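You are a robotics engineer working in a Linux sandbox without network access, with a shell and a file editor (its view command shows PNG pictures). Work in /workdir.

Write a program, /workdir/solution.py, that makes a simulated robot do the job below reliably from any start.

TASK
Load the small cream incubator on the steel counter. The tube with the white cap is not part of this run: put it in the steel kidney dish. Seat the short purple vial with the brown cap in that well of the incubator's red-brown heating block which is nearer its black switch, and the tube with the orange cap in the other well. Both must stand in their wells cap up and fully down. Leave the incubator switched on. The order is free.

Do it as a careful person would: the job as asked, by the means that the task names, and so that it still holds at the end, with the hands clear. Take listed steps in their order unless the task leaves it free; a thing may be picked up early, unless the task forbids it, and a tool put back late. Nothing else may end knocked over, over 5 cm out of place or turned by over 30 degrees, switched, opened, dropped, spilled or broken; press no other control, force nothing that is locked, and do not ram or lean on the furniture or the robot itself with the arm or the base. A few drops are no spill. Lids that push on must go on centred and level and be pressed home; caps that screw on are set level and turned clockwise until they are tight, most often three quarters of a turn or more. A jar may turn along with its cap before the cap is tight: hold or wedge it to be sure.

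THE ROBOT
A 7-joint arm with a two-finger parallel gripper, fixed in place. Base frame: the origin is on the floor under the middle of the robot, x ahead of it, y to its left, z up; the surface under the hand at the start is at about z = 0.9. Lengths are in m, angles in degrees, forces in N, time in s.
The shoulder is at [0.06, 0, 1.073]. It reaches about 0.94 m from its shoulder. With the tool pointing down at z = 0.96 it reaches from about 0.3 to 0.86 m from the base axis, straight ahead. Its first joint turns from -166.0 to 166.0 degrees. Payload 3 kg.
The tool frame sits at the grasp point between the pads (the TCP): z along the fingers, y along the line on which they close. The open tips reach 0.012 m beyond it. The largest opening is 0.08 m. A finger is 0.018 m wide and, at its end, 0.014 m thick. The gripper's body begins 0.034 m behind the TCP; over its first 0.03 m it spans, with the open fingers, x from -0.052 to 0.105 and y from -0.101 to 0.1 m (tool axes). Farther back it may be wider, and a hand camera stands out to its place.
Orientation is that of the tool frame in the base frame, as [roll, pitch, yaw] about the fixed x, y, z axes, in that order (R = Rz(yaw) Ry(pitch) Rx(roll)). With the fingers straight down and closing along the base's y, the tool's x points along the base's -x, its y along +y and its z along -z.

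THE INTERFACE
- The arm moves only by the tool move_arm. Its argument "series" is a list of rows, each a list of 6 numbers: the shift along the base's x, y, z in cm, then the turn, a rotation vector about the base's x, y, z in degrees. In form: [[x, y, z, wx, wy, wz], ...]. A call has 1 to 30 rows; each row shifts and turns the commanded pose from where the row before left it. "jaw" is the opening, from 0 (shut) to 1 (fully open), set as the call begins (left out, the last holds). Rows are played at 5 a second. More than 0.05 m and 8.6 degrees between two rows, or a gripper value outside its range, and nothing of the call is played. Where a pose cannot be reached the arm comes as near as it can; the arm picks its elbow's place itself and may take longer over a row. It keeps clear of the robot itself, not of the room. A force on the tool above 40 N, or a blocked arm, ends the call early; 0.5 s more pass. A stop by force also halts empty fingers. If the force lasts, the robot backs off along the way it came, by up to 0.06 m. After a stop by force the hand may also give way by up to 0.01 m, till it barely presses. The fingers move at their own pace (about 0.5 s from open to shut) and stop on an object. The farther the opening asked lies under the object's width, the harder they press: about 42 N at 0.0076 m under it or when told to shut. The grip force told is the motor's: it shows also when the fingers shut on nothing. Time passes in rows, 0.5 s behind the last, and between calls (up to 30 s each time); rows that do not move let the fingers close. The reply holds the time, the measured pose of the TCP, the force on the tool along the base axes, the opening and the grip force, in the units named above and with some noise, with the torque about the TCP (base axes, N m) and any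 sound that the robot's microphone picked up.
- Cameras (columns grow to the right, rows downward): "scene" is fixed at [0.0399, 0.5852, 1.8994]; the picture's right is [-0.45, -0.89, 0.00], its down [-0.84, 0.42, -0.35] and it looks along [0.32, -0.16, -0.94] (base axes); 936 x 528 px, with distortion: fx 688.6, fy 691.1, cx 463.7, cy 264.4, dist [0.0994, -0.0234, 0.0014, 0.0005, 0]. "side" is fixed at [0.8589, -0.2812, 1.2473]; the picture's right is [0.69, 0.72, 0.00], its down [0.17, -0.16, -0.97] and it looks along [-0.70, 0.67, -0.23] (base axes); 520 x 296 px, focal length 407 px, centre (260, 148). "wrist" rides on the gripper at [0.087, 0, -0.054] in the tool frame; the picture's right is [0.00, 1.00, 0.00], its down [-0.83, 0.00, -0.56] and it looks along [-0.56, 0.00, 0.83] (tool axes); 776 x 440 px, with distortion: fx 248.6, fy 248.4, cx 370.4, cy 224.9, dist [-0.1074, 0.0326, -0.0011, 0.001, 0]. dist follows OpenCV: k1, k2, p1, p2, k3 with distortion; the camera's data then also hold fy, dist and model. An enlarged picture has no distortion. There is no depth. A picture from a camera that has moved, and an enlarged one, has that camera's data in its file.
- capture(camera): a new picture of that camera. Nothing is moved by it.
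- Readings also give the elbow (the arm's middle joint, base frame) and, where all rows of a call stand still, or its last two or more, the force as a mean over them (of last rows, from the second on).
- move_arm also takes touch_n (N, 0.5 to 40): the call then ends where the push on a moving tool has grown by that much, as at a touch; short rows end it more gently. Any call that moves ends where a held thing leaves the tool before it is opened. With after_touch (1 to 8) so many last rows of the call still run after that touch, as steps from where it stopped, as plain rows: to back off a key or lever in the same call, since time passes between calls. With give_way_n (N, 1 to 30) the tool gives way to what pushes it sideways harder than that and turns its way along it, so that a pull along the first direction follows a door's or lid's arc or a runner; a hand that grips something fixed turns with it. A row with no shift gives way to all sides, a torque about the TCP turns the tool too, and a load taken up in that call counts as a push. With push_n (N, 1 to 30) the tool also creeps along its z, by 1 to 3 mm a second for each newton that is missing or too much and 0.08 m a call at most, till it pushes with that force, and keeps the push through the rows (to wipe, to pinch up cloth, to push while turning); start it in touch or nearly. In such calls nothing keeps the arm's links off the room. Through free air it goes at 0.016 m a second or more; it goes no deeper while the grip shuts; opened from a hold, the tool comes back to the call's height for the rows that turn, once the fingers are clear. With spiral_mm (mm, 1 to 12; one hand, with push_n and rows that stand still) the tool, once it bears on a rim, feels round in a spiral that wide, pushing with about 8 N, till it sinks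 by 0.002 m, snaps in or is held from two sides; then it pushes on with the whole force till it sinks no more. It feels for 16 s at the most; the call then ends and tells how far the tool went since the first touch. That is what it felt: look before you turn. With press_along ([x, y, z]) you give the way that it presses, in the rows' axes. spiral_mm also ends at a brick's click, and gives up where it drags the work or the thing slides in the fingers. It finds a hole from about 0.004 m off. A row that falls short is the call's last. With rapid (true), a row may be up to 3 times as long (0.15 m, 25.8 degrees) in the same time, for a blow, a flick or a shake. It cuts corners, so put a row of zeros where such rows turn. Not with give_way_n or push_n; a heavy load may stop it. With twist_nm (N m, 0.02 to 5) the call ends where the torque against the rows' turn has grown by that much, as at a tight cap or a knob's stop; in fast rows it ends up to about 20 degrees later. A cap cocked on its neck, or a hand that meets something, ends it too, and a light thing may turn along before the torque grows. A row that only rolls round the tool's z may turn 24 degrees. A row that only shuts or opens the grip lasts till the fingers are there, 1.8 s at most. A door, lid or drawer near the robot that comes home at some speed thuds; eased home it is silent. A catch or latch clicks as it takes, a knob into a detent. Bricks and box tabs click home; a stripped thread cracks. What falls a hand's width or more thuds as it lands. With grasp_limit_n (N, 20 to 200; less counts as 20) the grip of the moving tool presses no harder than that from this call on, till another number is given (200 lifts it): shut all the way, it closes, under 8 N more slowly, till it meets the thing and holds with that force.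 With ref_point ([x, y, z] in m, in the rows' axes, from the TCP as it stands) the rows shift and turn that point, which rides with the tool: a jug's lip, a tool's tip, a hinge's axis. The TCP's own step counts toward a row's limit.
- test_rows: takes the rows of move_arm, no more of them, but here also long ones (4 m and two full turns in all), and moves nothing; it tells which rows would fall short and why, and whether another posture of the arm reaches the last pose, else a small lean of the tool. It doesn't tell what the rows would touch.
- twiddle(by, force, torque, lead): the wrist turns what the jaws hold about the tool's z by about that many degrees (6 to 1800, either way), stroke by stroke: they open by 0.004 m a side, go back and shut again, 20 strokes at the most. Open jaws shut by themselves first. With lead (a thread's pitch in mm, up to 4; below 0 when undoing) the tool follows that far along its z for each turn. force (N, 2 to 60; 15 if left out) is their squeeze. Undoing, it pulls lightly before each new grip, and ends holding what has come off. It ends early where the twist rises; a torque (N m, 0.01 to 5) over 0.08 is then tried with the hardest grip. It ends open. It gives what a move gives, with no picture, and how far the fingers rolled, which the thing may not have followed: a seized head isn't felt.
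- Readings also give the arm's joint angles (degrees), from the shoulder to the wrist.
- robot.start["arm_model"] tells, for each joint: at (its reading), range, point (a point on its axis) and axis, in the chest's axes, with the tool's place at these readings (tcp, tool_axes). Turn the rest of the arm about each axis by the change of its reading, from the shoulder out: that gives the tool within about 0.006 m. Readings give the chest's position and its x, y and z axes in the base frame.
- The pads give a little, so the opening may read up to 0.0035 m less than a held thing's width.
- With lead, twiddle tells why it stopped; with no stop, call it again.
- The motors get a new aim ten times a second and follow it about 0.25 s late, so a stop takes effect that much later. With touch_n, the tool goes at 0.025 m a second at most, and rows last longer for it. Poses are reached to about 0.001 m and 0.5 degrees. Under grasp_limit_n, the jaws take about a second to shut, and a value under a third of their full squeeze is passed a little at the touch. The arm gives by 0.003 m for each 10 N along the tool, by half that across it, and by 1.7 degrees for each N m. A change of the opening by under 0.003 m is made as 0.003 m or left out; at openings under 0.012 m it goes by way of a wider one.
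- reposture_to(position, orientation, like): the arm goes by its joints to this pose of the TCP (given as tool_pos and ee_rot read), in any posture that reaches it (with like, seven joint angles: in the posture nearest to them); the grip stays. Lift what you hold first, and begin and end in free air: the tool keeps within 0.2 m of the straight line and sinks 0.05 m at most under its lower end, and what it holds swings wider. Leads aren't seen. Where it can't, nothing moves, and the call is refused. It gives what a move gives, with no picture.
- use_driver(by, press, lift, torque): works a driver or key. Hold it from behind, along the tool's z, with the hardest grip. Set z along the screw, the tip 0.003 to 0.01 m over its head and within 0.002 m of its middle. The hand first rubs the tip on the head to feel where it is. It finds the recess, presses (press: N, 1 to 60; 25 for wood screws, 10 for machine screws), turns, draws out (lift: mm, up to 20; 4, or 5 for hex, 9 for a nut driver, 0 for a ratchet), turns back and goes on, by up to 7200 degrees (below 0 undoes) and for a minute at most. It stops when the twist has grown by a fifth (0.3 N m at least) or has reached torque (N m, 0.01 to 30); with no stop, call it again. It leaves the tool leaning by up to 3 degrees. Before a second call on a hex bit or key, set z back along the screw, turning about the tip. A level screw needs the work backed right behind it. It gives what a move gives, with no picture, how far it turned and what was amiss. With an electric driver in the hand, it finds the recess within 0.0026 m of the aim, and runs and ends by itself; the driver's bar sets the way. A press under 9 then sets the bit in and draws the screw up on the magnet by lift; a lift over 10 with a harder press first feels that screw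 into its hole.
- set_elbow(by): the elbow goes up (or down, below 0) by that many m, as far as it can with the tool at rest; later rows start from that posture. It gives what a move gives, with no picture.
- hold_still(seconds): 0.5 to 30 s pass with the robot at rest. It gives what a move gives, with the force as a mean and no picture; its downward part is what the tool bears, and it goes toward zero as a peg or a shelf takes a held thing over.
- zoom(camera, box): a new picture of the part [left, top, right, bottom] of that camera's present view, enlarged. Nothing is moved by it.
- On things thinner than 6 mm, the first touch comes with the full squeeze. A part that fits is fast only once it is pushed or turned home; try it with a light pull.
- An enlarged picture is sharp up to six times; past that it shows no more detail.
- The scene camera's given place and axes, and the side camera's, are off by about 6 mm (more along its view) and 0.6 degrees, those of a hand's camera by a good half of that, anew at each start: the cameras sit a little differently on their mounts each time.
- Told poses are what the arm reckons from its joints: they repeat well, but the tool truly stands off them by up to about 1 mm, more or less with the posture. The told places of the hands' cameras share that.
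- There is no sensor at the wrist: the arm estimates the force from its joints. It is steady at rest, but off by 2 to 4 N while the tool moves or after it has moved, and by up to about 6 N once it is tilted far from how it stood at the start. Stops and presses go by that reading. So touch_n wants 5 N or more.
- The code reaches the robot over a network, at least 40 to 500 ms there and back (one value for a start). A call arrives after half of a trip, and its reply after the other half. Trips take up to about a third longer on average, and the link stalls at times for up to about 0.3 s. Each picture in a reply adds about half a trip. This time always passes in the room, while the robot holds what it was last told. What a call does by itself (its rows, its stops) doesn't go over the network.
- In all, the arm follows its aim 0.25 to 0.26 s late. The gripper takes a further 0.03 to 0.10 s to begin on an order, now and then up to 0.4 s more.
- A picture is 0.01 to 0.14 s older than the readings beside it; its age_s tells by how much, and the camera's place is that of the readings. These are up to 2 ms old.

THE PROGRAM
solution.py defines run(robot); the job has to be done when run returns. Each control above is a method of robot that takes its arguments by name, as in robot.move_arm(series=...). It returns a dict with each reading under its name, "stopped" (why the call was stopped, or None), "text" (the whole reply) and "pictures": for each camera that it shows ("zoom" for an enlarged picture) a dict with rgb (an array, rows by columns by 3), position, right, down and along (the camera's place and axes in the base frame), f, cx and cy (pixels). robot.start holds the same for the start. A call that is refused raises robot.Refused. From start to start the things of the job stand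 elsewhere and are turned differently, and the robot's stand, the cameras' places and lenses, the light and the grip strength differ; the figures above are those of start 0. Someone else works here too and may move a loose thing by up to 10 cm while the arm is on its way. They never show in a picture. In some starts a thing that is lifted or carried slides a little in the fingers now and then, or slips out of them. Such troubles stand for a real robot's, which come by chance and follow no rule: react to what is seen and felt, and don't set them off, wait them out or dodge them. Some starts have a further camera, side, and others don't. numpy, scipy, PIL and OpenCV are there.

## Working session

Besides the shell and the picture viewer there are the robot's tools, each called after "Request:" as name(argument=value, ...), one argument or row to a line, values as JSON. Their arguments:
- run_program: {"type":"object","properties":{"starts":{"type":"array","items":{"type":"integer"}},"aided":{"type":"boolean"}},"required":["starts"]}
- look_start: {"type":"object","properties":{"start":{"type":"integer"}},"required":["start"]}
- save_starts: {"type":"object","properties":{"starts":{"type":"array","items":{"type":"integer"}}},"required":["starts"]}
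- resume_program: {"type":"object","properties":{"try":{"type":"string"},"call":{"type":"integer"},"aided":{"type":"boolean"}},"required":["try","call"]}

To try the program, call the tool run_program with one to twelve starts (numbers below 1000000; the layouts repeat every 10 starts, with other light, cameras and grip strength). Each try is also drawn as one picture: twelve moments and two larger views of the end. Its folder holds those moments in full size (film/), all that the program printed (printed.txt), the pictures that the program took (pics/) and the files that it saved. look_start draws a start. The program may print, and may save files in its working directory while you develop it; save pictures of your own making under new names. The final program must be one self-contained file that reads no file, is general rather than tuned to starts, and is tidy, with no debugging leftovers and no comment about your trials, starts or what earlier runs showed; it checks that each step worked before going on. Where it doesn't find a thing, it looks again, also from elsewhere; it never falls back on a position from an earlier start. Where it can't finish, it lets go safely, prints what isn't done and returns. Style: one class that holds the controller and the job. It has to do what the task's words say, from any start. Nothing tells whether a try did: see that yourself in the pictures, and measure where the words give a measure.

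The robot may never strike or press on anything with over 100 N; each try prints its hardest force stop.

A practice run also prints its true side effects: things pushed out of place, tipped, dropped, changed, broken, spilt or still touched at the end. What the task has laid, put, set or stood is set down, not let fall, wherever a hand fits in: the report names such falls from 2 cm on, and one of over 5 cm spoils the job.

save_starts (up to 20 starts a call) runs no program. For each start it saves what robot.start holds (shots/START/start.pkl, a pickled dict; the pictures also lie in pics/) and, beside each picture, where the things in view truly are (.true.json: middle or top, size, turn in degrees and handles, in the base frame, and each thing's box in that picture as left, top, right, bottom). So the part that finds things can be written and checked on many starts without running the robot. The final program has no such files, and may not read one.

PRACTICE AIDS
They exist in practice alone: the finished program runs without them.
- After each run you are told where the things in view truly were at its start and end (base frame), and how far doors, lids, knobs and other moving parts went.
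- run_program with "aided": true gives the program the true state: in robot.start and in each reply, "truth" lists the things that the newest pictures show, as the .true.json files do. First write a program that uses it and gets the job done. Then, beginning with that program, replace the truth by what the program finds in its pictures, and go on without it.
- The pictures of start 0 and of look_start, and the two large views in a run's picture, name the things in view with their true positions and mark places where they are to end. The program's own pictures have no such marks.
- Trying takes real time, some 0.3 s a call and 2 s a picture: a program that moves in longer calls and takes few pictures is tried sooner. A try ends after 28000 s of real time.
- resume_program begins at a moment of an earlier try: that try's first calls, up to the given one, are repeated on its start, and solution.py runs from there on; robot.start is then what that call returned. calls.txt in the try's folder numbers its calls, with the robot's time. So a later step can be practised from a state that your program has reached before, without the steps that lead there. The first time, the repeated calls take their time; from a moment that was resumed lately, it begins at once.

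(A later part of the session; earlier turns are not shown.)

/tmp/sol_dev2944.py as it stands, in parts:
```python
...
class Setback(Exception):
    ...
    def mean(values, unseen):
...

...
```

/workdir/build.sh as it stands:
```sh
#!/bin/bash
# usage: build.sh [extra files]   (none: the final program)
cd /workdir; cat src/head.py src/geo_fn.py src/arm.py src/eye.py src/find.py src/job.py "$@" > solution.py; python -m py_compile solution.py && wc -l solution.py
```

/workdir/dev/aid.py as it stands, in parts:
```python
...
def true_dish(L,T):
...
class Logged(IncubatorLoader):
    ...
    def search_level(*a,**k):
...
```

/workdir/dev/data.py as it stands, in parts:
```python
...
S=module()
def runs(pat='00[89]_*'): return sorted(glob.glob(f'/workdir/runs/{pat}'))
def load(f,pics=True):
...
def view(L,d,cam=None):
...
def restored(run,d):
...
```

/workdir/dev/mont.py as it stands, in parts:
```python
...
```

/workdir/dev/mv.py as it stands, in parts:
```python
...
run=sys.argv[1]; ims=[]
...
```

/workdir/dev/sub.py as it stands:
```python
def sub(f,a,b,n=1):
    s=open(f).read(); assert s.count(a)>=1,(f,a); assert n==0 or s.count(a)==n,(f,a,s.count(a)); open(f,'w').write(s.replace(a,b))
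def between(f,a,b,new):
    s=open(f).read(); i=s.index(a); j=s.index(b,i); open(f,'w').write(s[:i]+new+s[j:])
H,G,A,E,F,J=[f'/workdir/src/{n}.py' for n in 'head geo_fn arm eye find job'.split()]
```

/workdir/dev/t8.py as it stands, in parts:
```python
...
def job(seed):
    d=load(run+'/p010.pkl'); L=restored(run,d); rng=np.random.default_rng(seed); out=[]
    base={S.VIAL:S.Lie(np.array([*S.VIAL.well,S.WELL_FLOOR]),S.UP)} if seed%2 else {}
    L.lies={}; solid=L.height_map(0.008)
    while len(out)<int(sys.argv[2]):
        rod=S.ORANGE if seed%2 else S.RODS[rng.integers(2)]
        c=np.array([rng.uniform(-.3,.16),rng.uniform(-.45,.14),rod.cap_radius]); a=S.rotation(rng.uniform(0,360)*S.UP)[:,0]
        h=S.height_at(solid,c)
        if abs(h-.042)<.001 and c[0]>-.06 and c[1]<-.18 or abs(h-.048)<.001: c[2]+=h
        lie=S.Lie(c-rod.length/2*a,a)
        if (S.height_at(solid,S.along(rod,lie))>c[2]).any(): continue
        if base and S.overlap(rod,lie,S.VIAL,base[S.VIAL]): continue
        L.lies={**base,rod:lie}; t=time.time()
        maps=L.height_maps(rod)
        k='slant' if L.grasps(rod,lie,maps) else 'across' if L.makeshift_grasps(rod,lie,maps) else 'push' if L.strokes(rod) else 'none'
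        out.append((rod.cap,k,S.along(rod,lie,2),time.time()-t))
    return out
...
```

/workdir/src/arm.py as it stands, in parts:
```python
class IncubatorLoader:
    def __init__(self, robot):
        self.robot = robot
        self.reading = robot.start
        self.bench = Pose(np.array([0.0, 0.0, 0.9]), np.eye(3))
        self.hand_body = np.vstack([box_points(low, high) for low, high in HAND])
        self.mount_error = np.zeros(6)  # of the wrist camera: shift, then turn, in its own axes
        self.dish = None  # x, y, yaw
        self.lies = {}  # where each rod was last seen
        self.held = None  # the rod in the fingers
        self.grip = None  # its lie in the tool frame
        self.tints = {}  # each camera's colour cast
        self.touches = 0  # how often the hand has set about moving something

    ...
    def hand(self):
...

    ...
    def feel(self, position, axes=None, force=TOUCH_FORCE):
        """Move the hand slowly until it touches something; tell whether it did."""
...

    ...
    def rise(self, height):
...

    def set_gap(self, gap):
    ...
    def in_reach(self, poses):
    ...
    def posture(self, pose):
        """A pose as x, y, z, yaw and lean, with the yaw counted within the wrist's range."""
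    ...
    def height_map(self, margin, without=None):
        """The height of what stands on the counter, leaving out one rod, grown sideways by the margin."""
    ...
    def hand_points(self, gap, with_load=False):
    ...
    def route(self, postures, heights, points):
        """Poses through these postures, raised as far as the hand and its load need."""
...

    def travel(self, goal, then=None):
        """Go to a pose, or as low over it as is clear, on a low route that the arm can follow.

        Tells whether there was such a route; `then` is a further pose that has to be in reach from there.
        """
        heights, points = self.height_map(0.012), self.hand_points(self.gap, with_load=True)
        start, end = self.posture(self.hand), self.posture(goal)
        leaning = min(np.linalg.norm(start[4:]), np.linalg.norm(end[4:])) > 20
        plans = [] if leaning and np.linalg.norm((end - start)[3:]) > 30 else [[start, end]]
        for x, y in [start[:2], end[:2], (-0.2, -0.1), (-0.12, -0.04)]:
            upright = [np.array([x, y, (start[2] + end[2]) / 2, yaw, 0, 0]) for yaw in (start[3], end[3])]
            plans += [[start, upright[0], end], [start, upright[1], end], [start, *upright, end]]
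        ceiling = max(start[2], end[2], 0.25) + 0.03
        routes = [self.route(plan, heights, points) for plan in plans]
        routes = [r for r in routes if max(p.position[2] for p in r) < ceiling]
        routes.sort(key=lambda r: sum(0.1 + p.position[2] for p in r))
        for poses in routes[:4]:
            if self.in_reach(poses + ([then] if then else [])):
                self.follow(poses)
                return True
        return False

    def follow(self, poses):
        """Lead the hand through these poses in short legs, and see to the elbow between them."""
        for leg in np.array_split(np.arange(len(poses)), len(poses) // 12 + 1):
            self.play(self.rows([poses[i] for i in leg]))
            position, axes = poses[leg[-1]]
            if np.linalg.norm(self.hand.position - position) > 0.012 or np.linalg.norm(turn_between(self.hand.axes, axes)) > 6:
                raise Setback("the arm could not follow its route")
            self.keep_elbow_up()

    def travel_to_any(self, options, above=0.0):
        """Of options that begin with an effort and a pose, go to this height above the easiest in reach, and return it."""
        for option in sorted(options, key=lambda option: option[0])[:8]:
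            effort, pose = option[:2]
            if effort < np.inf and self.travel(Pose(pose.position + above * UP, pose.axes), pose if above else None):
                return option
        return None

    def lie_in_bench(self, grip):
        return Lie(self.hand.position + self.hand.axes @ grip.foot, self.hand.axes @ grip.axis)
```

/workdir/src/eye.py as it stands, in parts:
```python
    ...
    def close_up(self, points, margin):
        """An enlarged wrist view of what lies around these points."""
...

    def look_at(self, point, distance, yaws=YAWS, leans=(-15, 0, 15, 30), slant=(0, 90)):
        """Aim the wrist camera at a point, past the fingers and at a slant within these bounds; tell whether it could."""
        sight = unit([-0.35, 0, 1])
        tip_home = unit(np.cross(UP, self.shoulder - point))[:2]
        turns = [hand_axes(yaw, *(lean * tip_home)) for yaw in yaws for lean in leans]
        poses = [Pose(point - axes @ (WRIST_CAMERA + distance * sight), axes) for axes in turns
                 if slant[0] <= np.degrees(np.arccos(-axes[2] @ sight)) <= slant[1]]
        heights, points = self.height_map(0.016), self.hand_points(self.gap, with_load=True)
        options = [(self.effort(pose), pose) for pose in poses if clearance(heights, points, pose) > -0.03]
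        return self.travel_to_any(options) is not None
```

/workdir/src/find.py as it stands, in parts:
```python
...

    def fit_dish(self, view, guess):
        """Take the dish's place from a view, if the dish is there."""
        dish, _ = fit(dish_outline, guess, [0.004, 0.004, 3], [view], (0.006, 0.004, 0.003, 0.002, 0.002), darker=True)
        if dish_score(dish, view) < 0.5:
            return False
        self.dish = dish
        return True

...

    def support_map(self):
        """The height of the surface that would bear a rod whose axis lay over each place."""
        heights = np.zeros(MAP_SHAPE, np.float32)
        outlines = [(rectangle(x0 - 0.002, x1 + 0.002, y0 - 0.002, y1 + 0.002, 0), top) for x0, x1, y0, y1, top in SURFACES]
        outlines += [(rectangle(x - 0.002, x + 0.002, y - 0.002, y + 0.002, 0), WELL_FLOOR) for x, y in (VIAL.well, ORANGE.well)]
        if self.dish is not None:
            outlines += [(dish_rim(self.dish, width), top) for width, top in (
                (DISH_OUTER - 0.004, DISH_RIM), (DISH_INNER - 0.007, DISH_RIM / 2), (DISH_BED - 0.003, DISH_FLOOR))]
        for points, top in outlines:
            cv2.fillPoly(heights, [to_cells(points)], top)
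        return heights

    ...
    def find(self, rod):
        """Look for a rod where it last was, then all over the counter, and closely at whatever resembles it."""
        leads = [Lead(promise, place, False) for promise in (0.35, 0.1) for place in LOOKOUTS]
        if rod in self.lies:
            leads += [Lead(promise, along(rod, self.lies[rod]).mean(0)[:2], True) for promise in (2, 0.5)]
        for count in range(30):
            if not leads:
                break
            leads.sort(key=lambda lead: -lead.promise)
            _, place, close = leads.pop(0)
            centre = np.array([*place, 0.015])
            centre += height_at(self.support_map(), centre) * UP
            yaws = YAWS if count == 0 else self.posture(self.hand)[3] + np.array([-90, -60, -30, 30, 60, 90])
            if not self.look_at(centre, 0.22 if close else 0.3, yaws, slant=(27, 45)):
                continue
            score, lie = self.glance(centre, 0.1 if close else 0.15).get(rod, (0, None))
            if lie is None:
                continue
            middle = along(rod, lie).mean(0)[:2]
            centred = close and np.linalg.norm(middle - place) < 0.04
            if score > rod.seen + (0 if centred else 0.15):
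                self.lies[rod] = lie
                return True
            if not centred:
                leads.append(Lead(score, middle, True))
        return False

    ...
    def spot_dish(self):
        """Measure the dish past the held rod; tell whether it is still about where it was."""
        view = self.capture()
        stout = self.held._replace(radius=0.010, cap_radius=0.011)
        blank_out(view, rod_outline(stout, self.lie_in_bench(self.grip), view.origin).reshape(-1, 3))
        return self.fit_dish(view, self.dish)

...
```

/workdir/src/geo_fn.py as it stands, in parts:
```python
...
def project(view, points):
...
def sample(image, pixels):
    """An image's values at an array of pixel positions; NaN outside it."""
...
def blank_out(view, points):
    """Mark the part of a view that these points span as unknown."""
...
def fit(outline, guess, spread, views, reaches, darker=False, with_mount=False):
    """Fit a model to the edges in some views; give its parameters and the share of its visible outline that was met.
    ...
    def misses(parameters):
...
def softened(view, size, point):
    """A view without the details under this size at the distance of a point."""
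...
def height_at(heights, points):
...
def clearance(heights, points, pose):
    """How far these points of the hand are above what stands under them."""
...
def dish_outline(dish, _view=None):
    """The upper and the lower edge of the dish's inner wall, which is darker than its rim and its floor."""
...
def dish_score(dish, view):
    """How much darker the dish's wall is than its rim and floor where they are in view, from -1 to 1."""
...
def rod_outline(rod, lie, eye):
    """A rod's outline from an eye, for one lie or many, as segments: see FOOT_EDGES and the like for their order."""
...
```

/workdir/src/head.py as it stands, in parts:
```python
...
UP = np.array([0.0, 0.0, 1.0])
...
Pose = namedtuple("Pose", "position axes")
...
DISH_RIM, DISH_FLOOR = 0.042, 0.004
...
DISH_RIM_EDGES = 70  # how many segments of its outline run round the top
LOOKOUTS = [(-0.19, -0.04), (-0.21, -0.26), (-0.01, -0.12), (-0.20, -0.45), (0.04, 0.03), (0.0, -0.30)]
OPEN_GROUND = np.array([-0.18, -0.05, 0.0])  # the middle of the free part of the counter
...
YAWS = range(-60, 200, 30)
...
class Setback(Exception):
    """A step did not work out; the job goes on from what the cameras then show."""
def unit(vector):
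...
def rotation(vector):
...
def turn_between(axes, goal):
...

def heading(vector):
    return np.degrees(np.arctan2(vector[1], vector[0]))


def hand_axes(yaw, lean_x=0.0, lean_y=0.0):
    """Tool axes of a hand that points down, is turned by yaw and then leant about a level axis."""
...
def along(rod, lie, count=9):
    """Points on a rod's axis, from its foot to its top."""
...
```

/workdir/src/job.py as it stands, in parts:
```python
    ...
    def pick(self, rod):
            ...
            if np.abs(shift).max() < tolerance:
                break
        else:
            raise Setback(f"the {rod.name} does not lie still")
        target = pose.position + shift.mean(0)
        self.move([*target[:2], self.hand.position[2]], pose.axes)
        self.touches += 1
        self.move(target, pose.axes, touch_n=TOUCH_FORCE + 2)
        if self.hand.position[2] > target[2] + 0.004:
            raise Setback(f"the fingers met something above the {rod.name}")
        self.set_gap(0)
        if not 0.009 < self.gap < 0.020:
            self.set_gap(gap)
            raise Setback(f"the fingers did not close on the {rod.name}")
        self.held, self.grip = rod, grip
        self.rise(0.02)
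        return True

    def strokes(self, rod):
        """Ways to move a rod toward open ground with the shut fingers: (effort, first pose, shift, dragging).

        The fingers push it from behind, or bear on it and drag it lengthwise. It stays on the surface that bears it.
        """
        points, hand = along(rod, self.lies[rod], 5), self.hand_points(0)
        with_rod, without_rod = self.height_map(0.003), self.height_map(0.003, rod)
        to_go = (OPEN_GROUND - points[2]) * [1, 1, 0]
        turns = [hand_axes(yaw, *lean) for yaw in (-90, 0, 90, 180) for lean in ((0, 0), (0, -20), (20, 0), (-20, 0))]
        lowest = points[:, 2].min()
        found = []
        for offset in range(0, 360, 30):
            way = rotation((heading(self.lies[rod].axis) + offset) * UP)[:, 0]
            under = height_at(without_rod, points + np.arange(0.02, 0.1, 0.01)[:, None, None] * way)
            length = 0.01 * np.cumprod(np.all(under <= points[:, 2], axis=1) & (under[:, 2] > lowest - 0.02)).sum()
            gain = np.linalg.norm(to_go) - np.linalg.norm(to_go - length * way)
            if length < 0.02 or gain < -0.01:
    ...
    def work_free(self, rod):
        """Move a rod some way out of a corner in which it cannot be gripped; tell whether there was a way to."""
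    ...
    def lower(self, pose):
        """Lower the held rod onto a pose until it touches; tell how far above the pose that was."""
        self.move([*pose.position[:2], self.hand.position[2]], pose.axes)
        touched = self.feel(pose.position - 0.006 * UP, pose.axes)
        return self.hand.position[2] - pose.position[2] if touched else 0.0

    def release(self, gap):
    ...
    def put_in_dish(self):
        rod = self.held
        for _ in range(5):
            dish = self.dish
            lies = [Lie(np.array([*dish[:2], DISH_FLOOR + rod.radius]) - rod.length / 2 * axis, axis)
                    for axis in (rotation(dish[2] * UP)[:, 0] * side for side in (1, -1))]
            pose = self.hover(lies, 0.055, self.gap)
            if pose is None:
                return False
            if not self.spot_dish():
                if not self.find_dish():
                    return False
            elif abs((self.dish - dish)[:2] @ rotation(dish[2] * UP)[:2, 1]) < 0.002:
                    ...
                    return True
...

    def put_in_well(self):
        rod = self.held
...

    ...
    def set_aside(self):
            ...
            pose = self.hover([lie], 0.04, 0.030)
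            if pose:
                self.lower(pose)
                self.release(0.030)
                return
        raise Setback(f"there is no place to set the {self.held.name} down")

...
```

```bash
cd /workdir && grep -n -A22 "> pick cell" runs/016_start41/log.txt | head -50 | cut -c1-220; echo ....; grep -n "touch_n" runs/016_start41/log.txt | tail -8 | cut -c1-220
```

```text
197:[117] 160.2 > pick cell fluid tube
198-[119] 163.5 move_arm 8 {} [-272.2  -66.6  118.7] [135   5 -28] gap 0.0318 q [62, -39, 32, 169, 7, 22, -94]  
199-[120] 165.7 move_arm 8 {} [-263.8  -61.5   70.7] [180   0 -45] gap 0.0318 q [36, -42, 61, 173, -21, 0, -104]  
200-[121] 166.6 set_elbow 0 {'by': 0.3} [-264.2  -61.5   70.9] [180   0 -45] gap 0.0318 q [36, -42, 61, 173, -21, 0, -104]  
201-[122] 167.7 move_arm 2 {'jaw': 0.45} [-264.1  -61.4   70.9] [180   0 -45] gap 0.0355 q [36, -42, 61, 173, -21, 0, -104]  
202-[122] 167.7 > spot cell fluid tube
203-[123] 167.7    pic p028 zoom spot cell fluid tube
204-[123] 167.7      match orange 0.96 foot [-209, -61, 8] az 180 tilt 90 err [ 0.7  0.5 -0.3] t90 0.3s
205-[123] 167.7 < spot True
206-[124] 168.9 move_arm 1 {} [-262.9  -60.5   70.8] [180   0 -45] gap 0.0355 q [36, -41, 62, 172, -21, 0, -104]  
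207-[125] 170.6 move_arm 3 {'touch_n': 8} [-263.3  -60.1   44.1] [180   0 -45] gap 0.0355 q [27, -41, 71, 172, -21, -5, -100]  
208-[126] 172.0 move_arm 4 {} [-263.5  -60.5  103.9] [180   0 -45] gap 0.0355 q [46, -42, 51, 172, -18, 8, -111]  
209-[126] 172.0 > deliver cell fluid tube
210-[126] 172.0 > find cell fluid tube
211-[128] 174.3 move_arm 8 {} [-271.7  -64.8  135.2] [135   4 -28] gap 0.0355 q [62, -41, 31, 167, 6, 26, -94]  
212-[129] 176.5 move_arm 8 {} [-280.6  -71.7  166.1] [ 90   9 -12] gap 0.0355 q [60, -43, 26, 159, 24, 47, -68]  
213-[130] 176.5    pic p029 zoom find cell fluid tube
214-[130] 176.5      match white 0.48 foot [-275, -61, 9] az -0 tilt 90 err [-21.1 340.1  -4.2] t90 0.3s
215-[130] 176.5      match brown 0.00 None  0.0s
216-[130] 176.5      match orange 0.93 foot [-210, -61, 9] az 180 tilt 90 err [-0.1  0.2 -0.2] t90 0.3s
217-[130] 176.5 < find True
218:[130] 176.5 > pick cell fluid tube
219-[132] 179.8 move_arm 8 {} [-272.4  -65.8  118.7] [135   5 -28] gap 0.0355 q [62, -39, 32, 169, 7, 22, -94]  
220-[133] 181.9 move_arm 8 {} [-264.8  -60.4   71.1] [179   0 -45] gap 0.0355 q [36, -42, 61, 172, -21, 1, -104]  
221-[134] 182.8 set_elbow 0 {'by': 0.3} [-264.7  -60.5   71.2] [179   0 -45] gap 0.0355 q [37, -41, 61, 172, -20, 1, -104]  
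222-[134] 182.8 > spot cell fluid tube
223-[135] 182.8    pic p030 zoom spot cell fluid tube
224-[135] 182.8      match orange 0.96 foot [-209, -61, 8] az 180 tilt 90 err [ 0.6  0.2 -0.3] t90 0.3s
225-[135] 182.8 < spot True
226-[136] 184.0 move_arm 1 {} [-263.   -60.3   72.3] [180   0 -45] gap 0.0355 q [36, -41, 61, 172, -21, 1, -105]  
227-[137] 185.7 move_arm 3 {'touch_n': 8} [-263.3  -60.3   43.8] [180   0 -45] gap 0.0355 q [27, -42, 71, 172, -21, -5, -100]  
228-[138] 187.1 move_arm 4 {} [-263.4  -60.8  103.7] [180   0 -45] gap 0.0355 q [46, -43, 51, 172, -18, 8, -111]  
229-[138] 187.1 > deliver cell fluid tube
230-[138] 187.1 > find cell fluid tube
231-[140] 189.4 move_arm 8 {} [-271.6  -65.4  135. ] [135   5 -28] gap 0.0355 q [63, -41, 31, 168, 6, 25, -94]  
232-[141] 191.6 move_arm 8 {} [-280.6  -71.3  166.7] [ 89   9 -12] gap 0.0355 q [60, -43, 26, 159, 24, 48, -67]  
233-[142] 191.6    pic p031 zoom find cell fluid tube
234-[142] 191.6      match white 0.49 foot [-276, -61, 9] az -0 tilt 90 err [-22.4 340.1  -4.2] t90 0.3s
235-[142] 191.6      match brown 0.00 None  0.0s
236-[142] 191.6      match orange 0.93 foot [-210, -61, 9] az 180 tilt 90 err [-0.3  0.1 -0.1] t90 0.3s
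237-[142] 191.6 < find True
238:[142] 191.6 > pick cell fluid tube
239-[144] 194.8 move_arm 8 {} [-272.2  -66.2  119.4] [135   5 -29] gap 0.0355 q [62, -39, 33, 169, 7, 22, -93]  
240-[145] 197.1 move_arm 8 {} [-264.2  -61.5   71.2] [180   0 -45] gap 0.0355 q [37, -41, 61, 172, -21, 1, -104]  
241-[146] 198.0 set_elbow 0 {'by': 0.3} [-264.2  -61.3   71.1] [180  -1 -45] gap 0.0355 q [37, -41, 61, 172, -21, 1, -104]  
242-[146] 198.0 > spot cell fluid tube
243-[147] 198.0    pic p032 zoom spot cell fluid tube
244-[147] 198.0      match orange 0.95 foot [-209, -61, 8] az 180 tilt 90 err [ 0.6  0.3 -0.3] t90 0.3s
245-[147] 198.0 < spot True
246-[148] 199.2 move_arm 1 {} [-263.1  -60.3   72. ] [180   0 -45] gap 0.0355 q [36, -41, 61, 172, -21, 1, -104]  
....
407:[245] 322.4 move_arm 3 {'touch_n': 8} [-263.6  -60.3   43.3] [180   0 -45] gap 0.0355 q [27, -41, 71, 172, -21, -5, -100]  
427:[257] 337.4 move_arm 3 {'touch_n': 8} [-262.8  -61.1   45. ] [180   0 -45] gap 0.0355 q [27, -42, 71, 172, -22, -5, -100]  
447:[269] 352.5 move_arm 3 {'touch_n': 8} [-263.2  -60.    44.8] [180   0 -45] gap 0.0355 q [27, -42, 71, 172, -21, -6, -100]  
467:[281] 367.6 move_arm 3 {'touch_n': 8} [-262.9  -60.6   43.3] [180   0 -45] gap 0.0355 q [26, -41, 70, 172, -25, -6, -97]  
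487:[293] 382.7 move_arm 3 {'touch_n': 8} [-262.8  -61.    44.5] [180  -1 -45] gap 0.0355 q [27, -42, 70, 172, -25, -5, -97]  
507:[305] 397.9 move_arm 3 {'touch_n': 8} [-263.4  -60.1   44.4] [180   0 -45] gap 0.0355 q [27, -42, 71, 172, -24, -5, -97]  
557:[331] 432.9 move_arm 3 {'touch_n': 8} [-263.3  -61.2   16.6] [180   0 -45] gap 0.0355 q [82, -12, 6, 162, -100, 29, -44]  
574:[341] 450.2 move_arm 20 {'touch_n': 6} [ 15.  -34.3  74.3] [ 39  29 -35] gap 0.0159 q [69, 17, 8, 118, 98, 4, -105] stopped in row 20: the force on the tool changed by as much  
```

```bash
cd /workdir && grep -E "<|>|dish |search|match white" runs/016_start40/log.txt | sed -n '28,200p' | grep -v -E "spot|see_grip|display" | cut -c1-150 | head -90
```

```text
[54] 85.5      match white 0.50 foot [17, -36, 78] az 90 tilt 90 err [-0.1 -1.4  0.7] t90 0.4s
[54] 85.5 > put_in_dish
[58] 93.0      match white 0.47 foot [-179, -400, 67] az 132 tilt 90 err [ 0.4 -0.3  0.1] t90 0.4s
[59] 93.0      dish 0.77 [ -0.2073  -0.3707 134.2013] [ -0.2065  -0.3709 133.1534]
[63] 104.8 < put_in_dish True
[63] 104.8 < deliver None
[63] 104.8 > deliver counterweight tube
[63] 104.8 > find counterweight tube
[67] 109.8      match white 0.91 foot [-178, -401, 12] az 133 tilt 90 err [-0.1 -0.8  0.7] t90 0.6s
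[67] 109.8 < find True
[67] 109.8 > find_dish
[70] 114.5      search 0.85 [ -0.203  -0.377 132.   ]
[70] 114.5      dish 0.61 [ -0.2058  -0.3708 133.1555] [ -0.2065  -0.3709 133.1534]
[70] 114.5 < find_dish True
[70] 114.5 < deliver True
[83] 134.7 > deliver spore test vial
[83] 134.7 > find spore test vial
[86] 137.8      match white 0.28 foot [-2, -23, 56] az -107 tilt 90 err [191.7 309.6  44.4] t90 0.4s
[86] 137.8 < find True
[86] 137.8 > pick spore test vial
[94] 150.9 < pick True
[95] 150.9 > put_in_well
[102] 165.2 < put_in_well True
[102] 165.2 < deliver None
[102] 165.2 > deliver spore test vial
[102] 165.2 > find spore test vial
[105] 167.4      match white 0.35 foot [1, -10, 57] az 95 tilt 90 err [202.4 399.9  44.9] t90 0.3s
[105] 167.4 < find True
[105] 167.4 < deliver True
[105] 167.4 > deliver cell fluid tube
[105] 167.4 > find cell fluid tube
[109] 174.7      match white 0.58 foot [-276, -61, 9] az 0 tilt 90 err [-31.  310.   -3.2] t90 0.3s
[109] 174.7 < find True
[109] 174.7 > pick cell fluid tube
[118] 190.1 < pick True
[119] 190.1 > put_in_well
[128] 210.0 < put_in_well True
[128] 210.0 < deliver None
[128] 210.0 > deliver cell fluid tube
[128] 210.0 > find cell fluid tube
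[131] 212.3      match white 0.31 foot [23, -27, 57] az -138 tilt 90 err [198.  316.5  44.9] t90 0.3s
[131] 212.3 < find True
[131] 212.3 < deliver True
[131] 212.3 > deliver counterweight tube
[131] 212.3 > find counterweight tube
[136] 222.2      match white 0.91 foot [-179, -400, 12] az 132 tilt 90 err [-0.5 -0.5  0.7] t90 1.3s
[136] 222.2 < find True
[136] 222.2 > find_dish
[139] 227.2      search 0.81 [ -0.208  -0.373 132.   ]
[139] 227.2      dish 0.46 [ -0.2066  -0.371  132.4869] [ -0.2065  -0.3709 133.1534]
[142] 230.6      search 0.83 [ -0.208  -0.373 132.   ]
[142] 230.6      dish 0.45 [ -0.2065  -0.3712 132.4336] [ -0.2065  -0.3709 133.1534]
[145] 234.0      search 0.83 [ -0.206  -0.375 132.   ]
[145] 234.0      dish 0.43 [ -0.2065  -0.371  132.4327] [ -0.2065  -0.3709 133.1534]
[148] 238.3      search 0.87 [ -0.208  -0.37  132.   ]
[151] 242.4      search 0.84 [ -0.208  -0.374 132.   ]
[151] 242.4      dish 0.49 [ -0.2068  -0.3712 132.4622] [ -0.2065  -0.3709 133.1534]
[154] 245.7      search 0.85 [ -0.208  -0.374 132.   ]
[154] 245.7      dish 0.42 [ -0.2067  -0.3711 132.3974] [ -0.2065  -0.3709 133.1534]
[157] 249.6      search 0.80 [ -0.208  -0.374 132.   ]
[160] 253.4      search 0.82 [ -0.208  -0.374 132.   ]
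[160] 253.4      dish 0.43 [ -0.2068  -0.371  132.4479] [ -0.2065  -0.3709 133.1534]
[163] 256.9      search 0.84 [ -0.208  -0.374 132.   ]
[163] 256.9      dish 0.45 [ -0.2067  -0.3712 132.3975] [ -0.2065  -0.3709 133.1534]
[167] 264.2      search 0.41 [-4.36e-01  7.80e-02  3.36e+02]
[170] 269.1      search 0.44 [ 1.86e-01 -2.38e-01  2.76e+02]
[173] 274.1      search 0.36 [ 2.44e-01 -5.40e-01  3.04e+02]
[177] 281.3      search 0.44 [4.00e-02 5.20e-02 1.12e+02]
[177] 281.3 < find_dish False
[177] 281.3 < deliver False
[180] 285.6 > deliver spore test vial
[180] 285.6 > find spore test vial
[183] 289.5      match white 0.28 foot [2, -11, 56] az 101 tilt 90 err [200.4 399.1  44.7] t90 0.3s
[183] 289.5 < find True
[183] 289.5 < deliver True
[183] 289.5 > deliver cell fluid tube
[183] 289.5 > find cell fluid tube
[186] 293.6      match white 0.34 foot [23, -29, 56] az -121 tilt 90 err [207.5 307.1  44.7] t90 0.3s
[186] 293.6 < find True
[186] 293.6 < deliver True
```

```bash
cd /workdir/dev && cat > t9.py <<'EOF'
from data import *
import warnings; warnings.simplefilter('ignore')
st=load('/workdir/runs/016_start41/p000.pkl',False); print(st['arm_model']['range'])
def job(run):
    out=[]
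    for f in sorted(glob.glob(run+'/p[0-9]*.pkl')):
        d=load(f,False)
        if d['tag'] not in('find_dish','spot_dish') or 'kidney dish' not in d['fresh']: continue
        d=load(f); L=restored(run,d); v=view(L,d); t=S.true_dish(L,d['truth'])
        if d['tag']=='spot_dish':
            S.blank_out(v, S.rod_outline(L.held._replace(radius=0.010, cap_radius=0.011), L.lie_in_bench(L.grip), v.origin).reshape(-1, 3))
        o=S.dish_outline(t); px=S.project(v,o.mean(1)); vis=np.mean(~np.isnan(S.sample(v.colour,px)[:,0]))
        if vis<(.8 if d['tag']=='find_dish' else .1): continue
        def both(g):
            p,_=S.fit(S.dish_outline,g,[0.004, 0.004, 3], [v], (0.006, 0.004, 0.003, 0.002, 0.002), darker=True)
            o=S.dish_outline(p); lw=0.002*S.unit(np.cross(S.UP,o[:,1]-o[:,0])); soft=S.softened(v,.0007,o[0,0])
            l,r=(S.sample(soft.colour,S.project(soft,o.mean(1)+s*lw))[:,0] for s in(1,-1)); x=np.tanh((l-r)/.2)
            return S.dish_score(p,v),np.nanmean(x[:70]),np.nanmean(x[70:]),np.linalg.norm((p-t)[:2])
        a=both(t); rng=np.random.default_rng(0); fs=[]
        for i in range(10):
            w=rng.uniform(0,6.28); r=rng.uniform(.015,.08); b=both(t+[r*np.cos(w),r*np.sin(w),rng.uniform(-10,10)])
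            if b[3]>.012: fs.append(b[:2])
        out.append((run[-7:],f[-7:-4],d['tag'],*a,*np.nanmax(fs,0)))
    return out
import multiprocessing as mp; cv2.setNumThreads(1)
with mp.get_context('fork').Pool(2) as P: rows=sum(P.map(job,runs('016_*')+runs('012_*')+runs('009_*')),[])
for k in('find_dish','spot_dish'):
    a=np.array([r[3:] for r in rows if r[2]==k]); print(k,len(a),'score rim floor err falsemax falserim'); print(np.percentile(a,[0,10,50,90,100],axis=0).round(3))
EOF
OMP_NUM_THREADS=1 python t9.py; grep -n "pic p.*find_dish" ../runs/016_start40/log.txt | head -8; python mv.py 016_start40 3 4 12 22 2>&1 | tail -1; cat mv.py
```

```text
[[-164.0, 164.0], [-99.0, 99.0], [-164.0, 164.0], [6.0, 174.0], [-164.0, 164.0], [-33.0, 179.0], [-209.0, 119.0]]
find_dish 56 score rim floor err falsemax falserim
[[0.41 0.6  0.14 0.   0.06 0.14]
 [0.48 0.7  0.2  0.   0.1  0.16]
 [0.7  0.83 0.57 0.   0.17 0.34]
 [0.79 0.95 0.73 0.   0.41 0.5 ]
 [0.89 1.   0.8  0.   0.51 0.68]]
spot_dish 15 score rim floor err falsemax falserim
[[0.58 0.35 0.59 0.   0.12 0.11]
 [0.67 0.52 0.69 0.   0.18 0.33]
 [0.76 0.7  0.81 0.   0.35 0.4 ]
 [0.81 0.8  0.88 0.   0.58 0.6 ]
 [0.82 0.81 0.9  0.   0.7  0.61]]
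26:[22] 31.7    pic p006 zoom find_dish
30:[26] 37.6    pic p007 zoom find_dish
112:[70] 114.5    pic p018 zoom find_dish
237:[139] 227.2    pic p032 zoom find_dish
241:[142] 230.6    pic p033 zoom find_dish
245:[145] 234.0    pic p034 zoom find_dish
249:[148] 238.3    pic p035 zoom find_dish
252:[151] 242.4    pic p036 zoom find_dish
import sys; sys.path.insert(0,'/workdir/dev')
from data import *
run=sys.argv[1]; ims=[]
for n in sys.argv[2:]:
    d=load(f'/workdir/runs/{run}/p{int(n):03d}.pkl'); p=list(d['pictures'].values())[0]
    im=cv2.cvtColor(p['rgb'],cv2.COLOR_RGB2BGR); im=cv2.resize(im,(776,440)); cv2.putText(im,f"{n} {d['tag']}",(5,18),0,.6,(0,255,0),2); ims.append(im)
if len(ims)%2 and len(ims)>1: ims.append(np.zeros_like(ims[0]))
cv2.imwrite('/workdir/v/a.png',np.vstack([np.hstack(ims[i:i+2]) for i in range(0,len(ims),2)]))
```

```bash
cd /workdir/dev && python mv.py 016_start40 18 32
```

```text
(no output)
```

View /workdir/v/a.png

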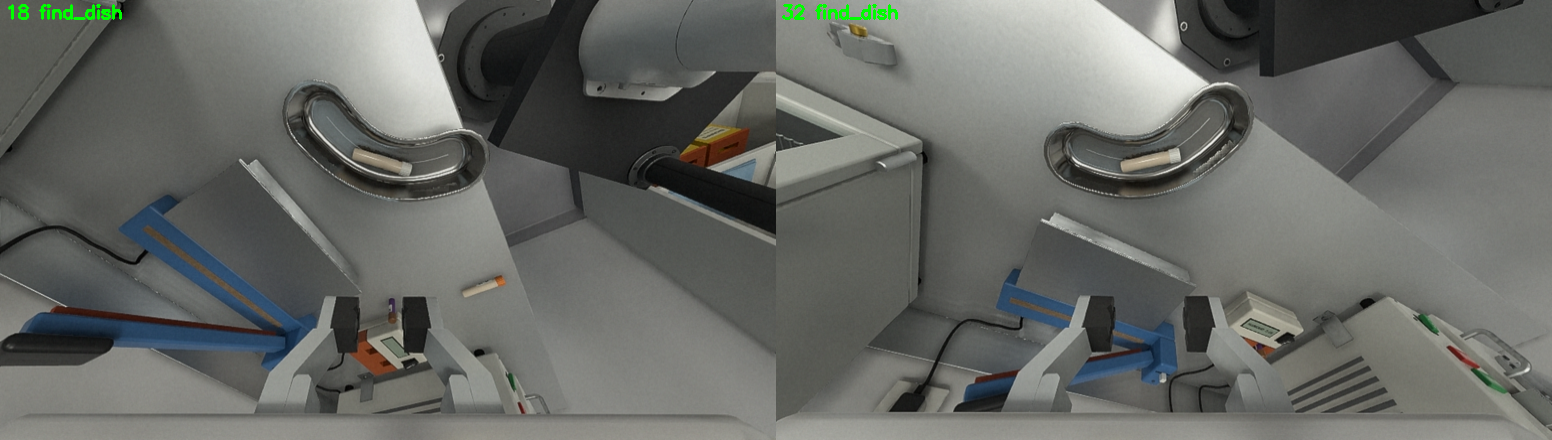

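```bash
cd /workdir && grep -h -A1 "pic p.*find_dish" runs/01[26]_*/log.txt runs/009_*/log.txt | grep search | awk '{print $4}' | sort | uniq -c | tr '\n' ';'; cat > solution.py <<'EOF'
import numpy as np
def run(robot):
    r=robot.hold_still(seconds=0.5); print(r['tool_pos'],r['ee_rot'],r['joint angles'],r['elbow'])
    print(robot.test_rows(series=[[0,0,-5.5,0,0,0]])['text'])
    print(robot.test_rows(series=[[0,0,-1.83,0,0,0]]*3)['text'])
    r=robot.move_arm(series=[[0,0,-1.83,0,0,0]]*3,touch_n=8); print(r['text'])
    r=robot.move_arm(series=[[0,0,3,0,0,0]]*4); print(r['joint angles'],r['elbow'])
    for by in (-0.03,-0.03,-0.03):
        r=robot.set_elbow(by=by); print(r['joint angles'],r['elbow'])
        print(robot.test_rows(series=[[0,0,1.7-100*(r['tool_pos'][2]-.9),0,0,0]])['text'])
EOF
```

```text
      1 0.36;      1 0.41;      2 0.44;      1 0.63;      1 0.72;      1 0.73;      1 0.74;      2 0.78;      1 0.79;      1 0.80;      2 0.81;      4 0.82;      4 0.83;      3 0.84;      2 0.85;      2 0.86;      2 0.87;      6 0.88;      6 0.89;      3 0.91;      1 0.92;      3 0.93;      1 0.94;      3 0.95;      4 0.96;      2 0.97;
```

Request:
resume_program(
  try="016_start41",
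  call=124,
)

```text
start 41: the program ran to its end; ended at 179 s after 11 calls; force stops 0; side effects: none; picture: runs/017_start41/film.png
truly, at the start (base frame, m): counterweight tube middle [0.248, 0.637, 0.956], turned -135.0 degrees; kidney dish middle [0.375, 0.173, 0.921], turned -161.0 degrees; spore test vial middle [0.141, 0.288, 0.926], turned 25.0 degrees; incubator left well top [0.234, 0.658, 0.92], turned -45.0 degrees; cell fluid tube middle [0.106, 0.403, 0.908], turned -45.0 degrees; incubator right well top [0.276, 0.616, 0.92], turned -45.0 degrees; incubator switch middle [0.181, 0.634, 0.953], turned to -12.0 degrees (shut -12.0, open 12.0); autoclave program dial middle [-0.068, 0.618, 1.155], turned to 0.0 degrees (shut 0.0, open 140.0); autoclave start key middle [-0.054, 0.615, 1.065], slid to -0.0 (shut 0.0, open 0.003); autoclave lock lever middle [-0.149, 0.668, 1.115], turned to 0.0 degrees (shut 0.0, open 90.0); autoclave stop key middle [-0.054, 0.615, 1.03], slid to -0.0 (shut 0.0, open 0.003); autoclave switch middle [-0.055, 0.613, 0.971], turned to 12.0 degrees (shut -12.0, open 12.0); autoclave door middle [-0.233, 0.79, 1.09], turned to 0.0 degrees (shut 0.0, open 105.0)
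truly, at the end (base frame, m): counterweight tube middle [0.371, 0.187, 0.912], turned 108.0 degrees; kidney dish middle [0.375, 0.172, 0.921], turned -161.0 degrees; spore test vial middle [0.235, 0.66, 0.946], turned 26.0 degrees; incubator left well top [0.234, 0.658, 0.92], turned -45.0 degrees; cell fluid tube middle [0.106, 0.403, 0.908], turned -45.0 degrees; incubator right well top [0.276, 0.616, 0.92], turned -45.0 degrees; incubator switch middle [0.182, 0.635, 0.953], turned to 12.0 degrees (shut -12.0, open 12.0); autoclave start key middle [-0.054, 0.615, 1.065], slid to -0.0 (shut 0.0, open 0.003); autoclave stop key middle [-0.054, 0.615, 1.03], slid to -0.0 (shut 0.0, open 0.003); autoclave switch middle [-0.055, 0.613, 0.971], turned to 12.0 degrees (shut -12.0, open 12.0); autoclave program dial middle [-0.068, 0.618, 1.155], turned to 0.0 degrees (shut 0.0, open 140.0); spore incubator middle [0.24, 0.622, 0.924], turned -45.0 degrees; autoclave lock lever middle [-0.149, 0.668, 1.115], turned to 0.0 degrees (shut 0.0, open 90.0); sealing time slider middle [0.437, 0.607, 1.008], slid to 0.012 (shut 0.0, open 0.024)
truly, parts that move: incubator switch turns from -12 (shut) to 12 (open) degrees: -12 at the start, -12 to 12 on the way, 12 at the end; autoclave program dial turns from 0 (shut) to 140 (open) degrees: 0 at the start, 0 to 0 on the way, 0 at the end; autoclave start key slides from 0 (shut) to 3 (open) mm: -0 at the start, -0 to -0 on the way, -0 at the end; autoclave lock lever turns from 0 (shut) to 90 (open) degrees: 0 at the start, 0 to 0 on the way, 0 at the end; autoclave stop key slides from 0 (shut) to 3 (open) mm: -0 at the start, -0 to -0 on the way, -0 at the end; autoclave switch turns from -12 (shut) to 12 (open) degrees: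 12 at the start, 12 to 12 on the way, 12 at the end; autoclave door turns from 0 (shut) to 105 (open) degrees: 0 at the start, 0 to 0 on the way, 0 at the end; sealing time slider slides from 0 (shut) to 24 (open) mm: 12 at the start, 12 to 12 on the way, 12 at the end
[0.0964, 0.3941, 0.9699] [-179.7, -45.3, 44.2] [35.7, -41.4, 61.6, 172.4, -20.8, 0.4, -103.8] [-0.1278, -0.046, 1.336]
would fall short: row 1 (row 1: the arm would meet the robot's body; short by 0.027 m and 0.0 degrees; another posture of the arm reaches the last pose)
would fall short: row 2, 3 (row 2: the arm would meet the robot's body; short by 0.009 m and 0.0 degrees; another posture of the arm reaches the last pose)
clock: 172.0
tool_pos: [0.0962, 0.394, 0.9427]
ee_rot: [179.8, -45.0, 44.5]
contact_force: [-0.5, 4.7, -0.5]
ft_torque: [0.0, 0.04, -0.27]
finger_gap: 0.0355
finger_force: 0.0
joint angles: [26.9, -41.4, 71.5, 172.2, -21.3, -4.8, -100.0]
elbow: [-0.144, -0.0159, 1.3269]
out of reach, approached as far as the arm can: row 2 (row 2: the arm would meet the robot's body; short by 0.009 m and 0.0 degrees)
joints allow a turn about the tool's z of: [0.0, -10.0]
chest position: [0.0, -0.0, 1.073]
chest axes: [[1.0, 0.0, 0.0], [0.0, 1.0, 0.0], [0.0, 0.0, 1.0]]
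[56.7, -46.8, 38.1, 168.6, -15.3, 19.4, -118.7] [-0.0851, -0.1269, 1.337]
[143.6, -53.0, -43.6, 161.4, -84.8, 70.9, -76.7] [0.268, -0.082, 1.3111]
every row is in reach
[151.8, -60.0, -48.8, 161.3, -88.7, 80.0, -76.2] [0.3071, -0.062, 1.2782]
every row is in reach
[156.5, -65.1, -51.5, 161.3, -91.3, 86.0, -76.2] [0.3292, -0.0459, 1.2529]
every row is in reach
```

```bash
cd /workdir/dev && cat > e6.py <<'EOF'
from sub import *
sub(H,'''def heading(''','''def alike(pose, other):
    return np.linalg.norm(pose.position - other.position) < 0.012 and np.linalg.norm(turn_between(pose.axes, other.axes)) < 6


def heading(''')
between(A,'''            position, axes = poses[leg[-1]]''','''                raise Setback("the arm could not''','''            if not alike(self.hand, poses[leg[-1]]):
''')
between(A,'    def travel(self','    def follow(self','''    def travel(self, goal, *onward):
        """Go to a pose, or as low over it as is clear, on a low route that the arm can follow.

        Tells whether there was such a route, and one after which the onward poses are in reach.
        """
        heights, points = self.height_map(0.012), self.hand_points(self.gap, with_load=True)
        start, end = self.posture(self.hand), self.posture(goal)
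        leaning = min(np.linalg.norm(start[4:]), np.linalg.norm(end[4:])) > 20
        plans = [] if leaning and np.linalg.norm((end - start)[3:]) > 30 else [[start, end]]
        for x, y in [start[:2], end[:2], (-0.2, -0.1), (-0.12, -0.04)]:
            upright = [np.array([x, y, (start[2] + end[2]) / 2, yaw, 0, 0]) for yaw in (start[3], end[3])]
            plans += [[start, upright[0], end], [start, upright[1], end], [start, *upright, end]]
        ceiling = max(start[2], end[2], 0.25) + 0.03
        routes = [self.route(plan, heights, points) for plan in plans]
        routes = [r for r in routes if max(p.position[2] for p in r) < ceiling]
        routes.sort(key=lambda r: sum(0.1 + p.position[2] for p in r))
        for poses in routes[:4]:
            if self.in_reach([*poses, *onward]):
                self.follow(poses)
                return not onward or self.in_reach(onward)
        return False

''')
between(A,'''        for option in sorted(options''','''    def lie_in_bench''','''        options = [option for option in options if option[0] < np.inf and sum(alike(option[1], pose) for pose in self.misses) < 2]
        for option in sorted(options, key=lambda option: option[0])[:8]:
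            pose = option[1]
            if self.travel(Pose(pose.position + above * UP, pose.axes), pose) if above else self.travel(pose):
                return option
        return None

''')
sub(A,'''        self.touches = 0 ''','''        self.misses = []  # the poses from which a grasp has failed
        self.touches = 0 ''')
sub(J,'''        if self.hand.position[2] > target[2] + 0.004:
            raise''','''        if self.hand.position[2] > target[2] + 0.004:
            self.misses.append(pose)
            raise''')
sub(J,'''            self.set_gap(gap)
            raise''','''            self.misses.append(pose)
            self.set_gap(gap)
            raise''')
sub(J,'''        touched = self.feel(pose.position - 0.006 * UP, pose.axes)
        return self.hand.position[2] - pose.position[2] if touched else 0.0''','''        self.feel(pose.position - 0.006 * UP, pose.axes)
        return self.hand.position[2] - pose.position[2]''')
between(J,'''            if not self.spot_dish():''','''    def put_in_well''','''            if self.spot_dish():
                if abs((self.dish - dish)[:2] @ rotation(dish[2] * UP)[:2, 1]) > 0.002:
                    continue
                if self.lower(pose) < 0.008:
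                    self.release(self.gap + 0.004)
                    return True
                self.rise(0.05)
            if not self.find_dish():
                return False
        return False

''')
sub(J,'''            if pose:
                self.lower(pose)
                self.release(0.030)
                return
''','''            if pose and self.lower(pose) < 0.012:
                self.release(0.030)
                return
''')
between(F,'    def fit_dish(self','    def support_map','''    def fit_dish(self, view, guess, least):
        """Take the dish's place from a view, if it shows there with at least this score."""
        dish, _ = fit(dish_outline, guess, [0.004, 0.004, 3], [view], (0.006, 0.004, 0.003, 0.002, 0.002), darker=True)
        if dish_score(dish, view) < least:
            return False
        self.dish = dish
        return True

    def find_dish(self):
        """Look for the dish until it has been measured from right above."""
        places = ([] if self.dish is None else [self.dish[:2]]) + sorted(LOOKOUTS, key=lambda place: place[0])
        for place in places:
            for count in range(3):
                centre = np.array([*place, DISH_RIM])
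                if not self.look_at(centre, 0.3, self.other_yaws() if count else YAWS, slant=(0, 22)):
                    break
                view = self.close_up(centre[None], 0.15)
                score, guess = search_level(view, centre, 0.3, dish_outline(np.zeros(3))[:DISH_RIM_EDGES])
                if score < 0.5:
                    break
                if score > 0.6 and np.linalg.norm(guess[:2] - place) < 0.07 and self.fit_dish(view, guess, 0.3):
                    return True
                place = guess[:2]
        return False

''')
sub(F,'self.fit_dish(view, self.dish)','self.fit_dish(view, self.dish, 0.5)')
sub(F,'''            yaws = YAWS if count == 0 else self.posture(self.hand)[3] + np.array([-90, -60, -30, 30, 60, 90])
            if not self.look_at(centre, 0.22 if close else 0.3, yaws, slant=(27, 45)):''','''            if not self.look_at(centre, 0.22 if close else 0.3, self.other_yaws() if count else YAWS, slant=(27, 45)):''')
sub(E,'''    def look_at(self''','''    def other_yaws(self):
        """Turns of the hand that give another view than the present one."""
        return self.posture(self.hand)[3] + np.array([-90, -60, -30, 30, 60, 90])

    def look_at(self''')
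sub(J,'''for yaw in (-90, 0, 90, 180) for lean in ((0, 0), (0, -20), (20, 0), (-20, 0))]''','''for yaw in (-90, 0, 90, 180) for lean in product((-15, 0, 12), (0, -12, -25))]''')
EOF
python e6.py && cd .. && ./build.sh dev/aid.py && cd dev && export OMP_NUM_THREADS=1 OPENBLAS_NUM_THREADS=1 && sed -i 's/rng.uniform(-.3,.16),rng.uniform(-.45,.14)/rng.uniform(-.1,.14),rng.uniform(-.2,.14)/' t8.py && time python t8.py 016_start36 60
```

```text
1323 solution.py
[-0.6  -0.32  0.17]
Counter({('orange', 'across'): 86, ('brown', 'across'): 44, ('white', 'slant'): 29, ('brown', 'none'): 13, ('orange', 'none'): 13, ('orange', 'slant'): 11, ('orange', 'push'): 10, ('white', 'across'): 9, ('brown', 'push'): 8, ('white', 'none'): 8, ('white', 'push'): 6, ('brown', 'slant'): 3}) 1.4737708568572998
real	0m48.983s
user	1m19.822s
sys	0m0.297s
```

View /workdir/v/a.png

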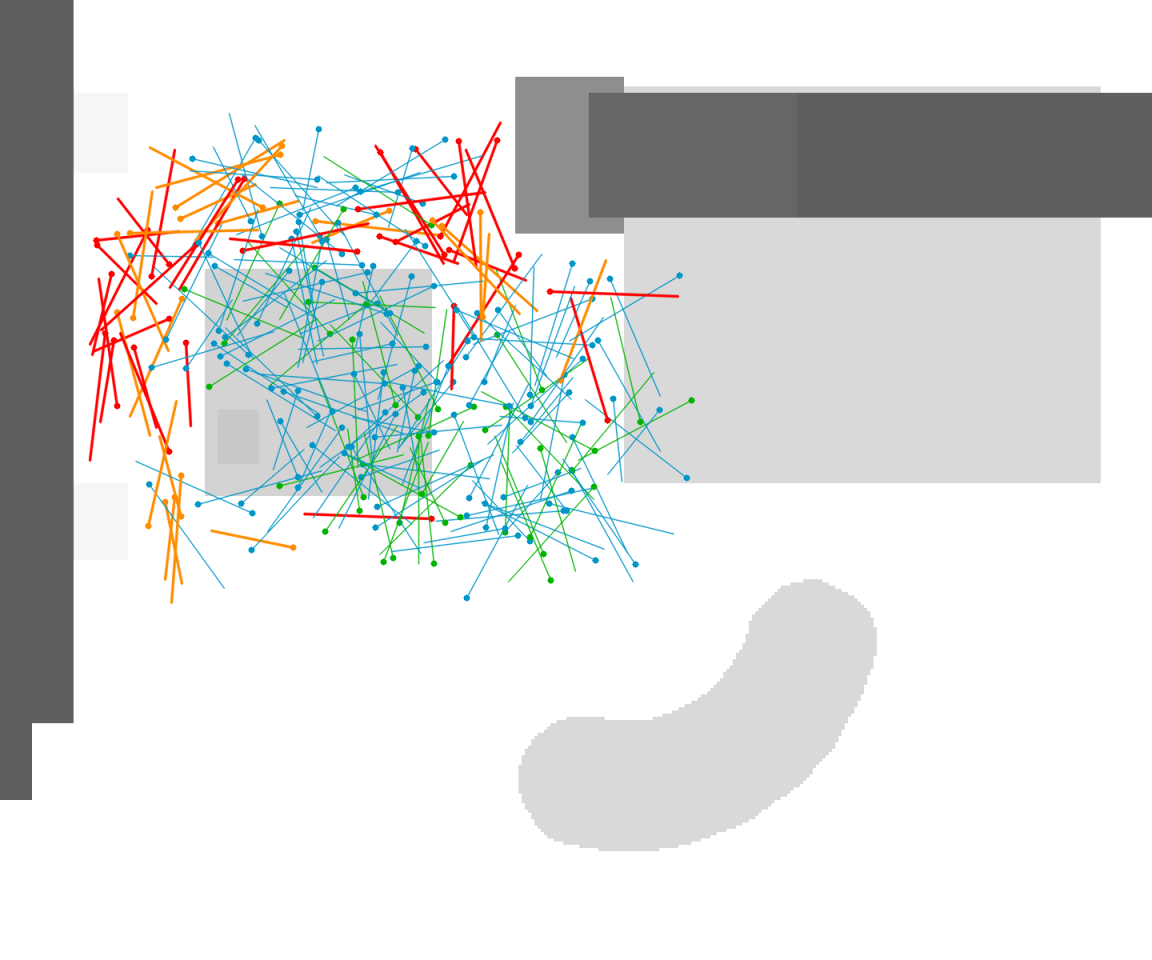

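```bash
cd /workdir/dev && cat > e7.py <<'EOF'
from sub import *
between(J,'    def strokes(self','    def work_free(self','''    def ways_out(self, rod):
        """Shifts that keep a rod on the surface that bears it, and how much nearer to open ground each brings it."""
        points, heights = along(rod, self.lies[rod], 5), self.height_map(0.003, rod)
        to_go = (OPEN_GROUND - points[2]) * [1, 1, 0]
        found = []
        for offset in range(0, 360, 30):
            way = rotation((heading(self.lies[rod].axis) + offset) * UP)[:, 0]
            under = height_at(heights, points + np.arange(0.02, 0.1, 0.01)[:, None, None] * way)
            free = np.all(under <= points[:, 2], axis=1) & (under[:, 2] > points[:, 2].min() - 0.02)
            shift = 0.01 * np.cumprod(free).sum() * way
            gain = np.linalg.norm(to_go) - np.linalg.norm(to_go - shift)
            if free[:2].all() and gain > -0.01:
                found.append((shift, gain, offset % 180 == 0))
        return found

    def strokes(self, rod):
        """Ways to push a rod from behind with the shut fingers, or to bear on it and drag it lengthwise.

        Each is (effort, first pose, shift, dragging).
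        """
        points, hand, ways = along(rod, self.lies[rod], 5), self.hand_points(0), self.ways_out(rod)
        with_rod, without_rod = self.height_map(0.003), self.height_map(0.003, rod)
        turns = [hand_axes(*angles) for angles in product((-90, 0, 90, 180), (-15, 0, 12), (0, -12, -25))]
        found = []
        for contact, axes in product(points[points[:, 2] < points[:, 2].min() + 0.012], turns):
            tip = contact - (hand @ axes[2]).min() * UP
            effort = self.effort(Pose(tip, axes))
            for shift, gain, lengthwise in ways if effort < np.inf else ():
                way = unit(shift)
                starts = [(tip - back * way - (rod.radius - 0.004) * UP, False) for back in (0.022, 0.03)]
                starts += [(tip + rod.radius * UP, True)] * lengthwise
                for (start, dragging), aside in product(starts, (0, 0.006, -0.006)):
                    path = [Pose(start + aside * np.cross(UP, way) + share * shift, axes) for share in np.linspace(0, 1, 5)]
                    if (clearance(without_rod if dragging else with_rod, hand, path[0]) > 0.001
                            and all(clearance(without_rod, hand, pose) > 0.001 for pose in path[1:])):
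                        off_centre = np.linalg.norm(np.cross(contact - points[2], way))
                        found.append((effort + 40 * dragging + 800 * off_centre - 2000 * gain, path[0], shift, dragging))
                        break
        return found

''')
EOF
python e7.py && export OMP_NUM_THREADS=1 OPENBLAS_NUM_THREADS=1 && time python t8.py 016_start36 60
```

```text
[-0.6  -0.32  0.17]
Counter({('orange', 'across'): 86, ('brown', 'across'): 44, ('white', 'slant'): 29, ('orange', 'push'): 12, ('brown', 'push'): 11, ('orange', 'none'): 11, ('orange', 'slant'): 11, ('brown', 'none'): 10, ('white', 'none'): 9, ('white', 'across'): 9, ('white', 'push'): 5, ('brown', 'slant'): 3}) 1.964526653289795
real	1m1.641s
user	1m38.172s
sys	0m0.270s
```

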